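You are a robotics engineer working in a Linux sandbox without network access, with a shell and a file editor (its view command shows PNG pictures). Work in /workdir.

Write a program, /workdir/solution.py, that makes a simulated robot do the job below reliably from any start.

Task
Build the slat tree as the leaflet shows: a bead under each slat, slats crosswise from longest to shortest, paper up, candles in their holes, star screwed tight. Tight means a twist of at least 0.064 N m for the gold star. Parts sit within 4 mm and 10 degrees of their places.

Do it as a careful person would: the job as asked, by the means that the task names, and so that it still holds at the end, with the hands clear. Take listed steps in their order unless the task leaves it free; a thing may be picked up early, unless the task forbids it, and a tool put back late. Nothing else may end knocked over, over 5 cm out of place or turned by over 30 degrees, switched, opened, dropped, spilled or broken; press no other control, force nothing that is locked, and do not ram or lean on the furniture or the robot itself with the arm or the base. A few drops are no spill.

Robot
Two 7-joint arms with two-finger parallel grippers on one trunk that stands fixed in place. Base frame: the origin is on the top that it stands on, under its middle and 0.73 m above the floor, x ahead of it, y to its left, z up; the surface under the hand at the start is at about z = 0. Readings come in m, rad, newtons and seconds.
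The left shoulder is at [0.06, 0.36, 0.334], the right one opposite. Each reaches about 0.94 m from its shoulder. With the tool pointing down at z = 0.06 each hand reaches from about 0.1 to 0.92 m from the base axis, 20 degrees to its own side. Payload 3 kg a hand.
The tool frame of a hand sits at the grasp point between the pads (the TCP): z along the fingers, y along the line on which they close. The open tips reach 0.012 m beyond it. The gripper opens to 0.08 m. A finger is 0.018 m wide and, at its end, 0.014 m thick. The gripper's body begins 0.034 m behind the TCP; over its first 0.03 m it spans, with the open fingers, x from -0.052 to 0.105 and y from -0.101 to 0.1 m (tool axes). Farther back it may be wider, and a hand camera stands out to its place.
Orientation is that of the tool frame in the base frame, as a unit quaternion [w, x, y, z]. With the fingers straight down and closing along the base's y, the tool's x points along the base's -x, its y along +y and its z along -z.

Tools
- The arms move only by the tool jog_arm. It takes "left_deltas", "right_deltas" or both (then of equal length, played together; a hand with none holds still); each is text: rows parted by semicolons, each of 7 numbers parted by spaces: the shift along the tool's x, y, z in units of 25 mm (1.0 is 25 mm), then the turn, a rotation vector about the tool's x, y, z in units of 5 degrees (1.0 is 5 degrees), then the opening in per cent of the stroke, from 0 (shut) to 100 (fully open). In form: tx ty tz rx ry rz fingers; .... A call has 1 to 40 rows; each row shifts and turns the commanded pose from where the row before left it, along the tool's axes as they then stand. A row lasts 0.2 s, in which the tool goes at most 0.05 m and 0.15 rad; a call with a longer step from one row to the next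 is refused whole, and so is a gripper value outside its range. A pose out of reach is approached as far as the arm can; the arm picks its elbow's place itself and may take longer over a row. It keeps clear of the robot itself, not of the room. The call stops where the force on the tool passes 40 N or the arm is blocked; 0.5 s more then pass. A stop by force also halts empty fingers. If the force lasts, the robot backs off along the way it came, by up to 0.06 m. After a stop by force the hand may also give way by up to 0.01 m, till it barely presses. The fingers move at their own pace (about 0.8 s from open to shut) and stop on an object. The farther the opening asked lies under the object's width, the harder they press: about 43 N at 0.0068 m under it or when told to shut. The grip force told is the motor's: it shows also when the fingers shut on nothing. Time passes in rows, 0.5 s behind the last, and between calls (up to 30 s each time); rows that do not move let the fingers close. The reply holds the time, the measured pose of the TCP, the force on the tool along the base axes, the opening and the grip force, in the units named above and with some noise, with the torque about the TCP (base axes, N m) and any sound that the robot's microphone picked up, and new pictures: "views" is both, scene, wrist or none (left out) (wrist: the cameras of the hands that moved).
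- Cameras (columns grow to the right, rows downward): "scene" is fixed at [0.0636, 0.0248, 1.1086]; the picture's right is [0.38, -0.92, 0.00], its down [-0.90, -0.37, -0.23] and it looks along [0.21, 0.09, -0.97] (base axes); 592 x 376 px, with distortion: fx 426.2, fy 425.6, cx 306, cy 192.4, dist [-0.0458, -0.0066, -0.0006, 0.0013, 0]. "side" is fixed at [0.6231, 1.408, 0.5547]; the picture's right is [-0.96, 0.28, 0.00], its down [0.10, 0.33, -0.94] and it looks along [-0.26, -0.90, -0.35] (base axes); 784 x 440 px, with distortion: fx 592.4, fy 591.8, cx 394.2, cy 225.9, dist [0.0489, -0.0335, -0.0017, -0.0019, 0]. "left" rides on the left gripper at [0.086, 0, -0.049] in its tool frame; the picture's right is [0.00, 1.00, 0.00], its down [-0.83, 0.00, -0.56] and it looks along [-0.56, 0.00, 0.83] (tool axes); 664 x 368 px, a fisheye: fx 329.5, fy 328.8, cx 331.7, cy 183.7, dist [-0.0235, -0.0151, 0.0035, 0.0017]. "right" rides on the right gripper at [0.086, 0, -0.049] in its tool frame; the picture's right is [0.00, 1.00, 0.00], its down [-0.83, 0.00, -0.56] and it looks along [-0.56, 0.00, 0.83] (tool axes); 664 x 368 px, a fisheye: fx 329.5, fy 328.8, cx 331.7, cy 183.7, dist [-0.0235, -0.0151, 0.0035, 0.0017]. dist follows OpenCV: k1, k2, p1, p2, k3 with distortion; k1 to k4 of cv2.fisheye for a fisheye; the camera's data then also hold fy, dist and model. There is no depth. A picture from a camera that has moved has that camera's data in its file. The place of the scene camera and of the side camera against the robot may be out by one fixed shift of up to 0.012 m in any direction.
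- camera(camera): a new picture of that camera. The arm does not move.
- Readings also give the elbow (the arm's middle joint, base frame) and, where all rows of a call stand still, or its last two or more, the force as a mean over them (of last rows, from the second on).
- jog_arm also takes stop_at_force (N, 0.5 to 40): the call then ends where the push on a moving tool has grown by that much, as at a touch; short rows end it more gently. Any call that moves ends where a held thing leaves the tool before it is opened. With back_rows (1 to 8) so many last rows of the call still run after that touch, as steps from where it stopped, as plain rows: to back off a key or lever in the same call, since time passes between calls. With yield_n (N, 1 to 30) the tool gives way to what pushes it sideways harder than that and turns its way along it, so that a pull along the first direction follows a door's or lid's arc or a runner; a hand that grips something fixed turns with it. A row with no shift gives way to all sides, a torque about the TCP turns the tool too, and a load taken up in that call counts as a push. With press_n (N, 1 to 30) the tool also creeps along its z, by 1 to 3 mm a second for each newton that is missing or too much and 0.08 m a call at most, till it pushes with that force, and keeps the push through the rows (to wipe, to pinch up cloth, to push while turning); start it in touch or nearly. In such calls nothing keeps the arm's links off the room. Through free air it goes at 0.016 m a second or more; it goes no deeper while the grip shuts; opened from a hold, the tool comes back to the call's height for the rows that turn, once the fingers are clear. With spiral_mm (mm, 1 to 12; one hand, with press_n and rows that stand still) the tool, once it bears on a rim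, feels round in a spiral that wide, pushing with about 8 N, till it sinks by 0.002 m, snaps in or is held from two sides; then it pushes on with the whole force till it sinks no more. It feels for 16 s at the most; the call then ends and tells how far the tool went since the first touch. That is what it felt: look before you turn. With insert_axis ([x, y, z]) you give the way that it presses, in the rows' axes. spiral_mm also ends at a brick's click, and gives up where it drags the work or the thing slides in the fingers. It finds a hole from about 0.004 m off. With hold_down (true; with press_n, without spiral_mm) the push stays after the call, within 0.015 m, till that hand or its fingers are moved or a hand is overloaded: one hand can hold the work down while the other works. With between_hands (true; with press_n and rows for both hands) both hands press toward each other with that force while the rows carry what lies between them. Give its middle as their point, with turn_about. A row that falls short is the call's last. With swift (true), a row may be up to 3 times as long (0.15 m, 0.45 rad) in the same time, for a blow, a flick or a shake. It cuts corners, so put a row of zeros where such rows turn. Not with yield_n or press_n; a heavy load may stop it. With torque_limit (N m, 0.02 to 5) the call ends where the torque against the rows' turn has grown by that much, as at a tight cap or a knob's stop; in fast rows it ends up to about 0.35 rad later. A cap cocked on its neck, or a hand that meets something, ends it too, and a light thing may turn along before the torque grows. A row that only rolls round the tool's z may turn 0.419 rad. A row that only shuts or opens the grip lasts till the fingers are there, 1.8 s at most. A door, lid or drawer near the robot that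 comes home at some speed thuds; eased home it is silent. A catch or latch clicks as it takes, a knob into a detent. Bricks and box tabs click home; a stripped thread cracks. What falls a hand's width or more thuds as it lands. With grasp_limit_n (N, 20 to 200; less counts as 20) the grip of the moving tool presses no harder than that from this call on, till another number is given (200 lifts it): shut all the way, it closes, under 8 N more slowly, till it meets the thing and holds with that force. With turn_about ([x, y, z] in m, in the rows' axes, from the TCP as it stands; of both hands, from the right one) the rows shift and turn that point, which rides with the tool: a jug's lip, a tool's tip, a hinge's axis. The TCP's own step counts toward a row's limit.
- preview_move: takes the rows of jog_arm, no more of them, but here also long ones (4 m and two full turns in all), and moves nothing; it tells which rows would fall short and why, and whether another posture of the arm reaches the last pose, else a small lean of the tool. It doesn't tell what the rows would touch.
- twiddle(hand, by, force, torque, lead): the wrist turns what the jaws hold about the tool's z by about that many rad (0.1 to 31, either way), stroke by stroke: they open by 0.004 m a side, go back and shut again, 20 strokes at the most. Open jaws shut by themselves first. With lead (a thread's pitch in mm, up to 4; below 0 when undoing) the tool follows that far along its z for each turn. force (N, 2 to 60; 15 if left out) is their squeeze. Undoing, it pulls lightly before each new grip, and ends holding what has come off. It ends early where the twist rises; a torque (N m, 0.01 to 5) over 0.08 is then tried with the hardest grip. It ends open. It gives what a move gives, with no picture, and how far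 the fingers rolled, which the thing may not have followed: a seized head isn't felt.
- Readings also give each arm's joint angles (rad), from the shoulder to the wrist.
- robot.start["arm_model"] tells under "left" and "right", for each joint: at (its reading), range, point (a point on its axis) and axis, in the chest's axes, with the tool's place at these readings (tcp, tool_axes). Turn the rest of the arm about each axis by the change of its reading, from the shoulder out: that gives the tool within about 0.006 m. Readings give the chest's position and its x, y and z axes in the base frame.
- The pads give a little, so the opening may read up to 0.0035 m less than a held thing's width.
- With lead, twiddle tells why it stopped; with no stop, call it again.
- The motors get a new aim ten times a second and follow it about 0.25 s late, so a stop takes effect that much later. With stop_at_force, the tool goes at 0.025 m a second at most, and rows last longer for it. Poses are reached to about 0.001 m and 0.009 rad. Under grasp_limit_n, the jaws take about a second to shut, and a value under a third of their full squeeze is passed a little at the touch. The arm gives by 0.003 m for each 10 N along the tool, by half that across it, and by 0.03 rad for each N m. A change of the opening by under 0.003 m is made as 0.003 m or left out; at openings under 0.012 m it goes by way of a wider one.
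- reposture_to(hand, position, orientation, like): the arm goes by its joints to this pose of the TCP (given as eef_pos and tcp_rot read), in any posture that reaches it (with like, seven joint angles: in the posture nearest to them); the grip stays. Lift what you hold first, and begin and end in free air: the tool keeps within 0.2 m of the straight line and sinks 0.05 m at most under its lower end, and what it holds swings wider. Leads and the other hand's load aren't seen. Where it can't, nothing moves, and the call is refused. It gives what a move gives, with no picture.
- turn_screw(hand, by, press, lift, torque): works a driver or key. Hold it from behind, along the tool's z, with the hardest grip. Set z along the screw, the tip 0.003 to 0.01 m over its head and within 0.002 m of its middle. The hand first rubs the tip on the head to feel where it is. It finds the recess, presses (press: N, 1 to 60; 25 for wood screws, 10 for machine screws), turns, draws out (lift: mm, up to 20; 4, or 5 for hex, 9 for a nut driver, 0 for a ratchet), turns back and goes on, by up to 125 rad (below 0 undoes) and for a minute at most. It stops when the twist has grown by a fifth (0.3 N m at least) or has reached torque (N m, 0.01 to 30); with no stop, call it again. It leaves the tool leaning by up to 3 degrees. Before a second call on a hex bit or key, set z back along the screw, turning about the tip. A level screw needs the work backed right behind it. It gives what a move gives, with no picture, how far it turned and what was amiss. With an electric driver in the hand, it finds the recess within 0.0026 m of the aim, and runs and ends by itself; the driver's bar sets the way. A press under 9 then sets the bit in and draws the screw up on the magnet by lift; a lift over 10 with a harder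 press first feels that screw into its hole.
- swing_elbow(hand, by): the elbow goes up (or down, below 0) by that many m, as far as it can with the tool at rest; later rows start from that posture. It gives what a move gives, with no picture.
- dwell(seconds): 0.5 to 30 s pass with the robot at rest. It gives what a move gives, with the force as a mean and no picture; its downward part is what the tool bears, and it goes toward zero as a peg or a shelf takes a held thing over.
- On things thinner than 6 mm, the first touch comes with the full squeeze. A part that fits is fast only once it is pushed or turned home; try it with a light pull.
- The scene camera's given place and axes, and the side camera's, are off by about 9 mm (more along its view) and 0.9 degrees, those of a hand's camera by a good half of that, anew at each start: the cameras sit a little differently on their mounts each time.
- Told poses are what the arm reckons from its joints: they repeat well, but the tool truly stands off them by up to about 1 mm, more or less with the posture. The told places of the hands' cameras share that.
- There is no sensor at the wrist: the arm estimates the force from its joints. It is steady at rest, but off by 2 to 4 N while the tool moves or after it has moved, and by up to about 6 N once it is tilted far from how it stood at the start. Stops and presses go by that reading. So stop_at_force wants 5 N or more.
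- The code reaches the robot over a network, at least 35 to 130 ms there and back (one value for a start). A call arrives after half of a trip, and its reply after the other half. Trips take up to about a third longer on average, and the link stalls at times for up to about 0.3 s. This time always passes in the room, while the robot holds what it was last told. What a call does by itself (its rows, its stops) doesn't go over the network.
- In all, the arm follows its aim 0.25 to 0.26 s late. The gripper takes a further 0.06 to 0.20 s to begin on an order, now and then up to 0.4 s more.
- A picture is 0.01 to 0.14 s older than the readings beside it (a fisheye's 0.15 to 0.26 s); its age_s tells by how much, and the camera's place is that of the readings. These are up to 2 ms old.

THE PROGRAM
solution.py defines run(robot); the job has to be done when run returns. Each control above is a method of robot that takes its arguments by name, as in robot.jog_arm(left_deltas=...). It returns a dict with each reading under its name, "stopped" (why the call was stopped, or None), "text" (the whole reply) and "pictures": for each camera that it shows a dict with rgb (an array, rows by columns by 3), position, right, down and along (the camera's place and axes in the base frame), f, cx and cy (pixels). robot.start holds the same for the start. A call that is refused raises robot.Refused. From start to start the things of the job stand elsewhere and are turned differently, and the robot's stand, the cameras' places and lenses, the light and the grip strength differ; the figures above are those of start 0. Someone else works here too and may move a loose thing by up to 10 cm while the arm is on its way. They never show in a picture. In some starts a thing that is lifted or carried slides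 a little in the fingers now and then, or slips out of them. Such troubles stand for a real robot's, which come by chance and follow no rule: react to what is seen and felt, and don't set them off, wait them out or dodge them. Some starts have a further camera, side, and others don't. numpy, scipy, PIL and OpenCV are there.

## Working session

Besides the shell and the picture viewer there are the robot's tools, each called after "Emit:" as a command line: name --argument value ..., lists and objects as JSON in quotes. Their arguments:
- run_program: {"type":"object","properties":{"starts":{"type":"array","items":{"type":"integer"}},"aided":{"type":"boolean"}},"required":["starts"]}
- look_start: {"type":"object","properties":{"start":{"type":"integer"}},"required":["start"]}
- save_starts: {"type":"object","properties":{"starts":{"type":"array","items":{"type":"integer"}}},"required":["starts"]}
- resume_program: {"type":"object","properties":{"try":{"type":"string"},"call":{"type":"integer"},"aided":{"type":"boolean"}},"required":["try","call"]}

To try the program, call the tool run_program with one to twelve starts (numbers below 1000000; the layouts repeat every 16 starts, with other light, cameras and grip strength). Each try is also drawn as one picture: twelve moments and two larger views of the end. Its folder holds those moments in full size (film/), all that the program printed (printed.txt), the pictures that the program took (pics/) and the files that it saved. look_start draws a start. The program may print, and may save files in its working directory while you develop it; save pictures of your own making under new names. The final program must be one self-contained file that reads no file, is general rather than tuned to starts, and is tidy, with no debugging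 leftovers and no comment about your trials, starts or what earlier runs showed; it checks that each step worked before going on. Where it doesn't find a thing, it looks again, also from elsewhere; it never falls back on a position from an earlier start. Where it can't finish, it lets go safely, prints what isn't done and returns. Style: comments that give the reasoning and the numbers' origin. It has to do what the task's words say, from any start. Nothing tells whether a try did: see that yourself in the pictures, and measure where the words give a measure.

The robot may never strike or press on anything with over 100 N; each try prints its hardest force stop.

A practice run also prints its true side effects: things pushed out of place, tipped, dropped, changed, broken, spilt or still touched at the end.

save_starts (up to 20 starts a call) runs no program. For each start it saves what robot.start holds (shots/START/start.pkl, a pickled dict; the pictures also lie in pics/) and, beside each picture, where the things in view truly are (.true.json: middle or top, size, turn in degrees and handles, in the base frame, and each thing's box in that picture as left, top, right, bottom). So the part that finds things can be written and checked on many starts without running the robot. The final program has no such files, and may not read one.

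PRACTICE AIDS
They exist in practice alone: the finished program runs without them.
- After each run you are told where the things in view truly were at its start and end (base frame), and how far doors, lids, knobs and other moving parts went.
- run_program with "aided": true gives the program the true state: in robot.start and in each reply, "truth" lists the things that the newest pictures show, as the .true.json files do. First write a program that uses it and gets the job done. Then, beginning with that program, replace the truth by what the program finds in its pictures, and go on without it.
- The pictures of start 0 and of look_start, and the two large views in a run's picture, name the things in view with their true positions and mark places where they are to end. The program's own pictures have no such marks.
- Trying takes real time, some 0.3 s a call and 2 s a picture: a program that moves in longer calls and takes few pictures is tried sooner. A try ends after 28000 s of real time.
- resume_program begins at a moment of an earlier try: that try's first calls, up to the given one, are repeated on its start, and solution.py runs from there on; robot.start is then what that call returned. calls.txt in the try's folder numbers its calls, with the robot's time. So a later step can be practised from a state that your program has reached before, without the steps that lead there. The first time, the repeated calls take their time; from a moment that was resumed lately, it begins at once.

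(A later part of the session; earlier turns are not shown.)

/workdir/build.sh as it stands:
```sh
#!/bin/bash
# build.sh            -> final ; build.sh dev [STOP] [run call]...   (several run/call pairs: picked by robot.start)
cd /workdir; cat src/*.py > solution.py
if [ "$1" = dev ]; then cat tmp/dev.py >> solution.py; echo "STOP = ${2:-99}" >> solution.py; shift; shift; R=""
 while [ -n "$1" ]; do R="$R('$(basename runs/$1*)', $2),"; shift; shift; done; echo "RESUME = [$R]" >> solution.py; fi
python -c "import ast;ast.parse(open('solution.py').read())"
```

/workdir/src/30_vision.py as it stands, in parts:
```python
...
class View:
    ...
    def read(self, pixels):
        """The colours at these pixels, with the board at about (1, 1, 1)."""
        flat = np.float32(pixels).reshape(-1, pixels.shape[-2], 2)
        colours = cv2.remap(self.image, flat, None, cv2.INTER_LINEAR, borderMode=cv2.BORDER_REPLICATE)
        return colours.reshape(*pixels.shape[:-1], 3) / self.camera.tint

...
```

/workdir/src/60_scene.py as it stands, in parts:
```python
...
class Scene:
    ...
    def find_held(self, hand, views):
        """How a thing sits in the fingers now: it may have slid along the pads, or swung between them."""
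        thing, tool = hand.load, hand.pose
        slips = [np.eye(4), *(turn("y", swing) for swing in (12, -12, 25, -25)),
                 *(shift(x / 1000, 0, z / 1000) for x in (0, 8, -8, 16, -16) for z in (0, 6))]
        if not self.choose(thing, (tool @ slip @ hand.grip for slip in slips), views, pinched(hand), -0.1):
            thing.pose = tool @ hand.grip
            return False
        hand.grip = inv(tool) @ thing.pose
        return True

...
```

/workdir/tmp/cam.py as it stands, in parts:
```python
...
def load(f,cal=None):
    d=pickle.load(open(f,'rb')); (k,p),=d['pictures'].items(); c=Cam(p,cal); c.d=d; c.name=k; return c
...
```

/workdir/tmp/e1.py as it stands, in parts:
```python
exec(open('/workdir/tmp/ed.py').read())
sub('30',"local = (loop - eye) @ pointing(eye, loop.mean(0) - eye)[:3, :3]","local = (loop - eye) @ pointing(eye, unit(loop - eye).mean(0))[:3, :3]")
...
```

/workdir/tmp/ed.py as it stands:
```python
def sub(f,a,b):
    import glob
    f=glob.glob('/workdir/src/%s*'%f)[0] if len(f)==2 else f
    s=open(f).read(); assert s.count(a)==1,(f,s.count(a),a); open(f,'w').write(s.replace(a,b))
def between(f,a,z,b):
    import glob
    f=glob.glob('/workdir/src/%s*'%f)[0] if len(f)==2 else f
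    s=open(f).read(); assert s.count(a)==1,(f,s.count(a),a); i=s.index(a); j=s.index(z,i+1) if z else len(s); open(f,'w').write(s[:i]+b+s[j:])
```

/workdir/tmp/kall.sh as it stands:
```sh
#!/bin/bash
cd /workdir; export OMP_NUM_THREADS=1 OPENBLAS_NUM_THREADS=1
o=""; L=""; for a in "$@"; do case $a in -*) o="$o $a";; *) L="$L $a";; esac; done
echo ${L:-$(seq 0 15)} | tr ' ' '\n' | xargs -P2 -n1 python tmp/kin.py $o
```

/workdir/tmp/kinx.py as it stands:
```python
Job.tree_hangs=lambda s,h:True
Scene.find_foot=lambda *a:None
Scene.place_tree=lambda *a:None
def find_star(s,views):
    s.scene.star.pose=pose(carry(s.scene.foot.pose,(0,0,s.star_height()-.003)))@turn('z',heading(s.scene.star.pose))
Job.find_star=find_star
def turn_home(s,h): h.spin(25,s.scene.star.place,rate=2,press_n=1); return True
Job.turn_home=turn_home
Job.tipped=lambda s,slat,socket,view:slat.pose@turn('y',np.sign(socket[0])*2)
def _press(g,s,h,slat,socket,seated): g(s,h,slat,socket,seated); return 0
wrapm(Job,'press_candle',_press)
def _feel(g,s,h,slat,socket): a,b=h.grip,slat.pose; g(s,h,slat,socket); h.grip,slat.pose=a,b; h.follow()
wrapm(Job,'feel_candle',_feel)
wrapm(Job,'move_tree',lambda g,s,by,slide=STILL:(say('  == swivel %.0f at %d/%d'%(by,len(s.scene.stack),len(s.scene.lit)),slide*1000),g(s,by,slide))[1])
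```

```bash
cd /workdir && python -c "
import pickle,glob,numpy as np
np.set_printoptions(precision=2,suppress=True)
A=sum([pickle.load(open(f,'rb')) for f in glob.glob('/workdir/tmp/k7_*.pkl')],[])
for r,n,R in A:
    if (r,n) in (('049_start321',510),('049_start321',592),('048_start321',510),('048_start321',529),('045_start333',439)): print(r,n); print(R[:9])
"; grep -n "TROUBLE\|==\|pressed\|felt\|STEP" runs/049_start321/log.txt | head -60
```

```text
045_start333 439
[[ 0.84  0.57  3.59  5.9   6.17  2.17  7.  ]
 [ 0.56  0.77 13.93 10.38 10.13 12.26  7.  ]
 [ 0.89  0.57  4.    5.52  5.79  1.52  7.  ]
 [ 0.56  0.74 15.58 18.13 17.87 10.65  7.  ]
 [ 0.71  0.53  5.2  15.   15.27  5.25  7.  ]
 [ 0.84  0.57  3.59  5.9   6.17  2.17  7.  ]
 [ 0.41  0.76  5.58  1.62  1.87  6.69  7.  ]
 [ 0.38  0.71  5.09 10.    9.74  5.38  7.  ]
 [ 0.35  0.85 12.35  9.75  9.47 13.41  7.  ]]
049_start321 510
[[ 0.68  0.83  2.87  1.59  1.54  6.08  6.  ]
 [ 0.84  0.8   8.72 12.14 12.07  7.31  6.  ]
 [ 0.94  0.66  7.52  5.98  6.04  1.42  6.  ]
 [ 0.76  0.87 12.8  20.22 20.16  7.83  6.  ]
 [ 0.93  0.68  7.63  9.54  9.6   0.92  6.  ]
 [ 0.68  0.83  2.87  1.59  1.54  6.08  6.  ]
 [ 0.46  0.76  8.32 13.02 13.09  7.07  6.  ]
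 [ 0.71  0.84  3.53  2.3   2.25  6.48  6.  ]
 [ 0.34  0.78 11.03  9.15  9.08 11.94  6.  ]]
049_start321 592
[[ 0.93  0.63  6.5   0.98  0.71  2.12  3.  ]
 [ 0.83  0.7   5.97 16.27 16.53  3.34  3.  ]
 [ 0.91  0.65  6.86  3.67  3.41  1.48  3.  ]
 [ 0.85  0.72  7.56 20.22 20.48  3.29  3.  ]
 [ 0.86  0.64  6.35 13.8  13.54  3.68  3.  ]
 [ 0.93  0.63  6.5   0.98  0.71  2.12  3.  ]
 [ 0.78  0.7   2.68  8.69  8.95  2.93  3.  ]
 [ 0.85  0.69  5.25 12.97 13.23  3.99  3.  ]
 [ 0.37  0.71 10.94  9.43  9.69  9.99  3.  ]]
048_start321 510
[[ 0.94  0.69  5.9   0.4   0.44  2.8   3.  ]
 [ 0.86  0.78 10.41 17.08 16.81  6.39  3.  ]
 [ 0.92  0.73  6.26  2.9   3.19  1.83  3.  ]
 [ 0.83  0.81 12.44 20.17 19.9   7.13  3.  ]
 [ 0.94  0.73  6.31  6.92  7.2   0.45  3.  ]
 [ 0.94  0.69  5.9   0.4   0.44  2.8   3.  ]
 [ 0.69  0.79  4.24 11.19 10.92  2.99  3.  ]
 [ 0.77  0.81  7.06 12.32 12.05  5.1   3.  ]
 [ 0.44  0.73 11.57  7.79  7.52 11.67  3.  ]]
048_start321 529
[[ 0.91  0.67  6.48  7.25  7.36  0.82  6.  ]
 [ 0.83  0.74  8.71 18.31 18.2   4.46  6.  ]
 [ 0.91  0.67  6.86  7.65  7.77  0.83  6.  ]
 [ 0.84  0.78  9.74 20.4  20.28  4.59  6.  ]
 [ 0.93  0.65  6.96  9.69  9.81  1.07  6.  ]
 [ 0.91  0.67  6.48  7.25  7.36  0.82  6.  ]
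 [ 0.79  0.69  2.55  2.67  2.58  4.68  6.  ]
 [ 0.81  0.74  5.77 11.43 11.32  4.45  6.  ]
 [ 0.37  0.73 11.41  9.58  9.49 11.21  6.  ]]
2:STEP 12 3 call 481 t=911 real 1 cpu 0
33:     felt foot [-0.2  0.1  0.5] hole [-0.2  0.  -1.4]
43:     pressed 9.0
49:  TROUBLE the candle's hole is out of the left hand's reach
74:STEP 12 3 call 536 t=1003 real 179 cpu 15
76:  == lay_aside
109:  == hand_over
142:     felt foot [1.4 0.1 1.3] hole [-1.   0.   0.1]
152:     pressed 11.4
167:     felt foot [ 2.2 -0.6  1.3] hole [-0.9  0.   0.5]
174:     pressed 0.2
181:STEP 12 4 call 606 t=1128 real 454 cpu 35
209:     felt foot [-0.5  0.1  0.1] hole [-0.6 -0.6 -0.2]
220:     pressed -0.6
227:STEP 12 5 call 635 t=1179 real 635 cpu 39
236:  == swivel 60 [0. 0. 0.]
282:     felt foot [-0.6 -0.  -0.1] hole [-0.1 -0.3 -0.2]
292:     pressed 7.8
307:     felt foot [1.2 0.2 0.9] hole [-0.4  0.1  0.4]
314:     pressed 0.1
321:STEP 12 6 call 690 t=1290 real 961 cpu 86
```

```bash
cd /workdir && python - <<'EOF'
exec(open('tmp/ed.py').read())
sub('60','for swing in (12, -12, 25, -25)),','for swing in (-12, 12, -25, 25)),  # first as a push from below does')
EOF
awk 'length>120' src/*.py; grep -n "swing in" src/60_scene.py; cat tmp/kin.py; cat src/70_fetch.py
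```

```text
223:        slips = [np.eye(4), *(turn("y", swing) for swing in (-12, 12, -25, 25)),  # first as a push from below does
# kinematic dry run of the job with perfect vision:  kin.py [-v] layouts...
exec(open('/workdir/tmp/layouts.py').read())
import types,traceback
VERB='-v' in sys.argv; OUT=[]
def say(*a):
    OUT.append(' '.join(map(str,a)))
    if VERB: print(*a,flush=True)
class Kin:
    class Refused(Exception): pass
    def __init__(s,sc): s.w=max(h.width*bool(h.load) for h in sc.hands)-.001; s.sc=sc; s.t=0; s.start=sc.robot.start; s.last=None
    def check(s,h,q,what):
        sc=s.sc; T=h.arm.tools(q); skip=[t for t in sc.known() if solid_gaps(T,fingers(0),t.body()).min()<.002 or t is s.last]
        solid=sc.obstacles(skip)+moved(h.other.pose,PALM)
        g=[solid_gaps(T,PALM,sc.obstacles()+sc.ground()+h.arm.stand+moved(h.other.pose,PALM)).min(),h.arm_gaps(q,fingers(h.gap),solid,h.other.q).min()+.01,solid_gaps(T,fingers(h.gap),solid).min()]
        if h.load: g.append(solid_gaps(T,moved(h.grip,h.load.solid),sc.obstacles([sc.foot,sc.rack]+sc.stack*(not isinstance(h.load,(Slat,Bead))))).min()+.002)
        if min(g)<0: say('   HIT',what,h.name,np.array(g)*1000,T[-1,:3,3])
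    def reposture_to(s,hand,position,orientation,like):
        h=s.sc.hands[hand=='right']; q=np.array(like); s.t+=.8+1.4*np.abs(q-h.q).max(); place(h,q); return s.ret()
    def jog_arm(s,views=None,**k):
        for h in s.sc.hands:
            rows=k.get(h.name+'_deltas')
            if not rows: continue
            rows=np.array([r.split() for r in rows.split(';')],float); T=h.pose; q=h.q[None]; Q=[]
            if len(rows)>40: say('   ROWS',len(rows))
            for r in rows:
                if norm(r[3:6])*np.radians(5)>(.419 if norm(r[[0,1,2,3,4]])<1e-4 else .15) or norm(r[:3])>2: say('   LONGROW',r); break
            for r in rows:
                T=T@twist(np.r_[r[:3]*.025,np.radians(r[3:6]*5)]); q,ok=h.arm.solve(q,T[None],rounds=6); Q.append(q[0])
            if not ok[0]: say('   SHORT',h.name,'%.0fmm'%(1000*apart(h.arm.tools(q)[0],T)[0]),sys._getframe(3).f_code.co_name,T[:3,3])
            s.check(h,np.array(Q),'jog'); place(h,q[0]); s.t+=.55+.2*len(rows); s.sc.readings[h.name+'_finger_gap']=max(rows[-1,6]*.0008,s.w if h.load or s.taking else 0)
        return s.ret()
    def dwell(s,seconds): s.t+=seconds+.3; return s.ret()
    def ret(s): s.sc.readings['stopped']=None; return s.sc.readings
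Kin.w=0; Kin.taking=False
def wrapm(cls,name,f):
    g=getattr(cls,name); setattr(cls,name,lambda s,*a,**k:f(g,s,*a,**k))
def take(g,h,thing,grasp):
    r=h.scene.robot; r.w=grasp.width-.001; r.taking=True; r.last=thing; x=g(h,thing,grasp); r.taking=False
    say('  take',thing.name,h.name[0],'lean %.0f'%angle(-h.pose[:3,2],UP),'cost %.1f'%grasp.cost); return x
wrapm(Hand,'take',take)
Hand.look=lambda h:(h.scene.call('dwell',seconds=1),types.SimpleNamespace(blockers=[],camera=h.camera,pose=h.pose@CAMERA))[1]
Scene.choose=lambda s,t,seeds,*a,**k:True; Scene.find_again=lambda *a:None; Scene.find_held=lambda *a:True; Scene.confirm=lambda *a,**k:True
Scene.fit_tree=lambda s,*a,**k:s.arrange()
def fit(*a,**k): pass
def noted(name):
    def f(g,s,*a,**k):
        t=time.time(); say('  ==',name,*[getattr(getattr(x,'load',x),'name','') for x in a if isinstance(x,(Hand,Thing))]); return g(s,*a,**k)
    return f
for n in ('hand_over','push'): wrapm(Fetcher,n,noted(n))
def lay(g,s,h,*a,**k):
    t=h.load; g(s,h,*a,**k); low=min(carry(t.pose,o.points)[:,2].min() for o in t.outlines); t.pose=shift(z=BOARD-low)@t.pose; say('  == laid',t.name,(t.place-s.scene.leaflet.place)*1000)
wrapm(Fetcher,'lay_aside',lay)
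def watch(g,s,*a,**k):
    r=g(s,*a,**k)
    if not r: say('   NOWATCH')
    return r
wrapm(Job,'watch',watch)
if '-w' in sys.argv: wrapm(Job,'sight',lambda g,s,h,watched=False:g(s,h,not isinstance(h.load,Candle)))
if os.path.exists('/workdir/tmp/kinx.py'): exec(open('/workdir/tmp/kinx.py').read())
def dry(l,sc=None):
    del OUT[:]; sc=sc or layout(l); sc.robot=Kin(sc); job=Job(sc); t0=time.process_time()
    try:
        while job.undone():
            say('STEP',len(sc.stack),len(sc.lit),'cpu %.0f'%(time.process_time()-t0)); job.step()
        for h in sc.hands: h.park()
    except Trouble as e: say('  TROUBLE at',len(sc.stack),len(sc.lit),e); pickle.dump(dump_state(sc),open('/workdir/tmp/stuck%d.pkl'%l,'wb'))
    except Exception: say('  CRASH',traceback.format_exc()[-700:])
    print(l,'t=%.0f cpu=%.0f'%(sc.robot.t,time.process_time()-t0),'|'.join(' '.join(x.split()) for x in OUT if not x.startswith('STEP') and not (x.startswith('  take') and float(x.split()[-1])<4)),flush=True)
def stuck(l):
    sc=Scene(FakeRobot(l)); load_state(sc,pickle.load(open('/workdir/tmp/stuck%d.pkl'%l,'rb'))); return sc
if __name__=='__main__' and sys.argv[0].endswith('kin.py'):
    for l in [int(a) for a in sys.argv[1:] if a[0]!='-']: dry(l)


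# ---------------------------------------------------------------------------------------------
# Getting a thing into the hand that can put it in its place
# ---------------------------------------------------------------------------------------------

# Where a thing is to go, from how far above it comes, and what gives way to it there.
Errand = collections.namedtuple("Errand", "seat rise yielding", defaults=[()])
Way = collections.namedtuple("Way", "cost hand grasp pick")
Spot = collections.namedtuple("Spot", "reach lying")


class Fetcher:
    def __init__(self, scene):
        self.scene = scene
        self.troubles = 0  # how often in a row the present step has gone wrong

    def picks(self, hand, thing, grasps, solid):
        """Ways to take a thing where it lies: from above, or else along the fingers or from only just above.

        If it leans, the hand may stay up to 16 degrees nearer to level than it does; the pads then square it.
        """
        for width, group in itertools.groupby(grasps, key=lambda grasp: grasp.width):
            options, tried = [], set()
            for grasp in group:
                tool = thing.pose @ grasp.tool
                slope = np.degrees(np.arcsin(np.clip(tool[2, 1], -1, 1)))
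                options.append((grasp, tool, grasp.cost))
                for cant in np.clip(slope, -16, 16) * np.array([0.5, 1]) if 6 < abs(slope) < 25 else thing.rolls:
                    canted = tool @ shift(z=0.007) @ turn("x", cant) @ shift(z=-0.007)
                    options.append((grasp, canted, grasp.cost + abs(cant) / 4 + 2 * (abs(slope) < 6)))
            group, tools, costs = (list(column) for column in zip(*options))
            tools, costs = np.array(tools), np.array(costs)
            closing = tools[:, :3, 1]
            upward = unit(UP - closing * closing[:, 2:])
            rises = np.r_[0.06 * upward, -0.06 * tools[:, :3, 2], 0.025 * upward]
            tools, costs = np.r_[tools, tools, tools], np.r_[costs, costs + 4, costs + 8]
            for pick in hand.reaches(tools, costs, fingers(width + SPARE), rises, solid):
                if pick.index not in tried:
                    tried.add(pick.index)
                    yield Way(pick.cost, hand, group[pick.index % len(group)], pick)

    def put(self, hand, thing, grasp, errand):
        tools = errand.seat @ thing.twins @ grasp.tool
        return next(hand.reaches(tools, np.zeros(len(tools)), fingers(grasp.width + SPARE), errand.rise * UP,
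                                 self.scene.obstacles([thing, *errand.yielding])), None)

    def best_way(self, thing, errand=None, solid=None):
        """The best way to take the thing. One that doesn't serve for the errand means a second grip, and costs more."""
        solid = self.scene.obstacles([thing]) if solid is None else solid
        grasps, ways = list(thing.grasps()), []
        for hand in self.scene.hands if errand else ():
            tried = []
            for way in self.picks(hand, thing, [grasp for grasp in grasps if thing.serves(grasp.tool)], solid):
                if not any(np.allclose(twin, way.grasp.tool) for twin in tried):
                    tried += list(thing.twins @ way.grasp.tool)
                    put = self.put(hand, thing, way.grasp, errand)
                    if put:
                        ways.append(way._replace(cost=way.cost + put.cost))
                    if put or len(tried) > 20 * len(thing.twins):
                        break
        for hand in self.scene.hands if all(way.cost > 12 for way in ways) else ():
            usual = min((grasp for grasp in grasps if thing.serves(grasp.tool)), key=lambda grasp: grasp.cost)
            for way in itertools.islice(self.picks(hand, thing, grasps, solid), 1):
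                stranded = errand and not self.put(hand.other, thing, usual, errand)
                ways.append(way._replace(cost=way.cost + (18 if stranded else 10)))
        return min(ways, key=lambda way: way.cost, default=None)

    def close_in(self, hand, thing, grasp, pick, tool):
        """Down to `tool` the way the pick was planned, and shut. A stop within 3 mm of it is the tips on the board."""
        high = pose(pick.high[:3, 3] - pick.tool[:3, 3]) @ tool
        hand.move(high)
        hand.move(tool, step=0.0025, stop_at_force=10)  # short rows, since a finger may land on something hard
        if apart(hand.pose, tool)[0] > 0.003 or not hand.take(thing, grasp):
            hand.move(high)
            raise hand.failed(pick.posture, f"the fingers missed the {thing.name}")
        return high

    def seize(self, thing, errand=None):
        """Grips a thing; tells the hand, and the pose it came from. Plans anew if a close look shows it elsewhere."""
        for _ in range(6):
            way = self.best_way(thing, errand)
            if way is None:
                self.unblock(thing)
                continue
            hand, planned = way.hand, thing.pose
            hand.other.park()
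            hand.set_fingers(way.grasp.width + SPARE)
            if not hand.travel(way.pick.posture):
                continue
            self.scene.find_again(thing, [hand.look()])
            thing.pose = min(thing.pose @ thing.twins, key=lambda twin: apart(twin, planned)[1])
            distance, degrees = apart(planned, thing.pose)
            if distance < 0.004 and degrees < 8:
                return hand, self.close_in(hand, thing, way.grasp, way.pick, thing.pose @ inv(planned) @ way.pick.tool)
        raise Trouble(f"the {thing.name} can't be taken")

    def pick_up(self, thing, errand=None):
        hand, high = self.seize(thing, errand)
        hand.lift(high)
        return hand

    def unblock(self, thing):
        """Lays aside a neighbour that keeps the fingers from the thing; failing that, pushes the thing out."""
        scene, start = self.scene, thing.pose
        gaps = {other: solid_gaps(start[None], thing.solid, other.body(), far=0.1)[0]
                for other in scene.spare([*scene.beads, *scene.slats, scene.star]) if other is not thing}
        for other in sorted(gaps, key=gaps.get)[:3]:
            in_the_way = gaps[other] < 0.1 and self.best_way(thing, solid=scene.obstacles([thing, other]))
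            if in_the_way and self.best_way(other):
                return self.lay_aside(self.pick_up(other))
        for slide in self.slides(thing):
            helps = self.best_way(thing.at(pose(slide) @ start), solid=grown(scene.obstacles([thing]), 0.006))
            push = helps and self.push_for(thing, slide)
            if push:
                return self.push(thing, slide, *push)
        raise Trouble(f"the {thing.name} is out of both hands' reach")

    def slides(self, thing):
        """Free level shifts: first short ones, and those along or across the thing, which go straight."""
        scene, points = self.scene, carry(thing.pose, thing.points())[:, :2]
        along = np.r_[np.linalg.svd(points - points.mean(axis=0), full_matrices=False)[2][0], 0]
        solids = scene.obstacles([thing]) + scene.stands(), scene.ground()
        choices = itertools.product((0.04, 0.07, 0.11, 0.15), range(0, 360, 30))
        for length, yaw in sorted(choices, key=lambda choice: choice[0] + 0.075 * (choice[1] % 90 > 0)):
            slide = carry(turn("z", yaw), length * along)
            line = np.array([pose(share * slide) @ thing.pose for share in np.linspace(0, 1, 9)])
            gaps = (solid_gaps(line, thing.solid, solid, far=0.004) for solid in solids)
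            if all(gap.min() > gap[0] - 0.001 for gap in gaps):
                yield slide

    def touches(self, thing, ahead):
        """Costs and tool poses from which shut fingers, needing less room than open ones, can move a thing ahead.

        They stand 5 mm behind its middle, or 3 mm over its top.
        """
        points, leans = carry(thing.pose, thing.points()), (0, 7, -7, 15, -15, -25, 30, 45)
        middle = np.r_[(points.min(axis=0) + points.max(axis=0))[:2] / 2, points[:, 2].min()]
        for yaw, lean, aside, height in itertools.product(range(0, 360, 90), leans, (0, 0.006, -0.006), (0.002, 0.006)):
            point = middle + aside * np.cross(UP, ahead) + height * UP
            tool = pinch(point, np.degrees(np.arctan2(ahead[1], ahead[0])) + yaw, lean, 0, -0.009 * np.sign(lean))
            backs = np.array([pose(-back * ahead) @ tool for back in np.arange(0.01, 0.16, 0.003)])
            clear = solid_gaps(backs, fingers(0), thing.body(), far=0.01) > 0.005
            yield abs(lean) / 15 + 300 * (abs(aside) + height) + (yaw % 180 > 0), backs[clear.argmax()]
        leans = (0, 15, -15, 30, -25, 45, -34, 56)
        for point, yaw, lean in itertools.product(thing.tops(ahead), range(0, 360, 5), leans):
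            tool = pinch(point + 0.003 * UP, yaw, lean, 0, -0.009 * np.sign(lean))
            yield abs(lean) / 15 + 3 + 3 * (yaw % 15 > 0), tool

    def push_for(self, thing, slide):
        """A hand that can make the slide, and its way to the thing; or None."""
        scene, (costs, tools) = self.scene, zip(*self.touches(thing, unit(slide)))
        for hand in sorted(scene.hands, key=lambda hand: norm(hand.arm.shoulder - thing.place)):
            reaches = hand.reaches(np.array(tools), costs, fingers(0), 0.05 * UP, scene.obstacles())
            for reach in itertools.islice(reaches, 60):
                starts = np.array([reach.tool, reach.high])
                ways = hand.reaches(starts, (0, 0), fingers(0), slide, scene.obstacles([thing]))
                if len({way.index for way in ways}) == 2:
                    return hand, reach
        return None

    def push(self, thing, slide, hand, reach):
        planned, on_top = thing.place, solid_gaps(reach.tool[None], fingers(0), thing.body())[0] < 0.004
        hand.other.park()
        hand.set_fingers(0.0)
        hand.go(reach.posture)
        self.scene.find_again(thing, [hand.look()])
        if norm(thing.place - planned) > 0.004:
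            return
        hand.move(reach.high)
        touched = hand.move(shift(z=-0.009 * on_top) @ reach.tool, stop_at_force=6)
        start = shift(z=-0.002 * on_top) @ hand.pose  # about 7 N, by the arm's give
        if on_top or not touched:
            hand.move(start, pose(slide) @ start, stop_at_force=20)
            thing.pose = pose((hand.pose - start)[:3, 3] * [1, 1, 0]) @ thing.pose
        hand.move(pose(0.05 * UP - 0.004 * unit(slide)) @ hand.pose)
        self.scene.find_again(thing, [hand.look()])

    def spot(self, hand, rests):
        """A way to lay what the hand holds on a free patch of the board, from where it can be taken by a usual grip.

        If the hand can't lean enough to lay it flat, it is set on an edge, from which it tips flat.
        """
        scene, thing, grasp = self.scene, hand.load, inv(hand.grip)
        tips = frames((0.009, hand.width / 2 + 0.021, TIP + 0.001))  # of the opened fingers
        points = np.r_[thing.points(), carry(grasp, tips)]
        solid, tools, costs, poses = scene.obstacles() + scene.coming(thing), [], [], []
        places = np.array(list(itertools.product(np.arange(-0.31, 0.1, 0.03), np.arange(-0.39, 0.4, 0.03), [0])))
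        for rest, yaw in itertools.product(rests, range(0, 360, 45)):
            lying = turn("z", yaw) @ min(rest @ thing.twins, key=lambda T: (T @ grasp)[2, 2])
            ends = places[:, None] + carry(lying, points)
            inside = (ends[..., 0].min(axis=1) > -0.335) & (np.abs(ends[..., 1]).max(axis=1) < 0.43)
            spots = np.array([scene.leaflet.pose @ pose(place) for place in places[inside]])
            room = solid_gaps(spots @ lying, thing.solid, solid + scene.stands(), far=0.06)
            spots, room = spots[room > 0.015], room[room > 0.015]
            for tip in (0, 15, -15, 30, -30):
                tool = lying @ grasp @ turn("y", tip)
                rise = 0.001 - carry(tool @ hand.grip, points)[:, 2].min()
                drop = rise + (tool @ hand.grip - lying)[2, 3]
                if drop < 0.012 and (tip == 0 or tool[2, 2] < (lying @ grasp)[2, 2]):
                    tools += list(spots @ shift(z=rise) @ tool)
                    costs += list(0.25 / room + 3 * np.abs(spots[:, 1, 3]) + 600 * drop + abs(tip) / 4)
                    poses += list(spots @ lying)
        reaches = hand.reaches(np.reshape(tools, (-1, 4, 4)), costs, fingers(hand.width + SPARE), 0.05 * UP, solid)
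        spots = [Spot(reach, poses[reach.index]) for reach in itertools.islice(reaches, 40)]
        ways = ((spot, self.best_way(thing.at(spot.lying), solid=solid)) for spot in spots)
        return next((spot for spot, way in ways if way and way.grasp.cost < 8), spots[0] if spots else None)

    def lay_aside(self, hand, spot=None):
        thing = hand.load
        spot = spot or self.spot(hand, thing.rests)
        if spot is None:
            raise Trouble(f"there is no room to lay the {thing.name} down")
        hand.other.park()
        hand.go(spot.reach.posture)
        hand.move(spot.reach.tool, stop_at_force=6)
        hand.release()
        thing.pose = spot.lying
        hand.move(spot.reach.high)

    def meeting(self, giver):
        """Postures in which the giver offers the thing, high over the board, and the other hand can take it."""
        scene, thing, taker = self.scene, giver.load, giver.other
        offers = list(itertools.product((0.36, 0.43, 0.3), (0, 0.1, -0.1), (0, 25, -25), (45, 30, 60, 90)))
        tools = np.array([shift(x, y, 0.38) @ downward(90 * taker.side + yaw, -lean) for x, y, yaw, lean in offers])
        costs = [abs(lean - 45) / 30 + 3 * abs(y) for _, y, _, lean in offers]
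        grasps = [grasp for grasp in thing.grasps() if thing.serves(grasp.tool)]
        best, tried = None, set()
        for offer in giver.reaches(tools, costs, giver.front(), STILL, scene.obstacles()):
            if offer.index in tried or best and offer.cost > best[0] - 2:
                continue
            tried.add(offer.index)
            takes = offer.tool @ giver.grip @ np.array([grasp.tool for grasp in grasps])
            solid = scene.obstacles() + moved(offer.tool, PALM + fingers(giver.width + SPARE))
            take = next(taker.reaches(takes, [grasp.cost for grasp in grasps], fingers(grasps[0].width + SPARE),
                                      -0.07 * takes[:, :3, 2], solid, offer.posture), None)
            if take and (best is None or offer.cost + take.cost < best[0]):
                best = (offer.cost + take.cost, offer, take, grasps[take.index])
        return best

    def hand_over(self, giver, offer, take, grasp):
        scene, thing, taker = self.scene, giver.load, giver.other
        taker.park()
        giver.go(offer.posture)
        taker.set_fingers(grasp.width + SPARE)
        taker.go(take.posture)
        if not scene.find_held(giver, [giver.look(), taker.look()]):
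            self.lay_aside(giver)
            raise Trouble(f"the {thing.name} has shifted in the fingers")
        scene.confirm(thing, [taker.look()], leeway(1.5, 1.5, 0.5, 0.5), reach=5)  # the two arms differ by 1 to 2 mm
        self.close_in(taker, thing, grasp, take, thing.pose @ grasp.tool)
        giver.release()
        giver.move(giver.pose @ shift(z=-0.08))
        giver.park()
        return taker

    def fetch(self, things, errand):
        """Brings one of the things over the errand's seat; returns the hand that holds it."""
        scene = self.scene
        spare = scene.spare(things)
        if not spare:
            raise Trouble(f"no {things[0].name} is to be seen")
        thing = spare[0 if scene.holder(spare[0]) else self.troubles % len(spare)]
        for hand in scene.hands:
            if hand.load and hand.load is not thing:
                self.lay_aside(hand)
        for _ in range(4):
            hand = scene.holder(thing) or self.pick_up(thing, errand)
            put = thing.serves(hand.grasp.tool) and self.put(hand, thing, hand.grasp, errand)
            if put:
                hand.other.park()
                hand.go(put.posture)
                return hand
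            slender = thing in scene.candles  # it may roll or topple when put down
            if slender and thing.serves(hand.grasp.tool):  # turning the tree comes first
                raise Trouble(f"the candle's hole is out of the {hand.name} hand's reach")
            spot = not slender and self.spot(hand, [rest for rest in thing.rests if rest[2, 2] > 0.9])
            meeting = not spot and self.meeting(hand)
            if meeting:
                self.hand_over(hand, *meeting[1:])
            else:
                self.lay_aside(hand, spot)
        raise Trouble(f"the {thing.name} can't be brought to its place")
```

```bash
cd /workdir && echo "Job.candle_foot=lambda s,c,*a:c.place" >> tmp/kinx.py && time tmp/kall.sh 0 6 && ./build.sh dev 99 && tail -3 solution.py && cp -r src tmp/src050
```

```text
0 t=801 cpu=67 == hand_over star
6 t=863 cpu=155 take 200 mm slat l lean 37 cost 5.7|== swivel 30 at 12/0 [0. 0. 0.]|HIT jog right [ 24.9 79.22 3. -10. ] [0.31 0.23 0.21]|== swivel -60 at 12/3 [0. 0. 0.]|HIT jog right [ 24.9 58.88 3. -10. ] [0.31 0.23 0.21]|== swivel 90 at 12/4 [0. 0. 0.]|HIT jog right [ 24.9 58.88 3. -10. ] [0.31 0.23 0.21]|== swivel -60 at 12/6 [ 0. -0. -0.]|HIT jog right [ 24.9 82.74 3. -10. ] [0.31 0.23 0.21]|== hand_over star
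wrapm(Job, 'feel_candle', felt, felt0)
STOP = 99
RESUME = []
real	2m35.996s
user	3m41.319s
sys	0m1.553s
```

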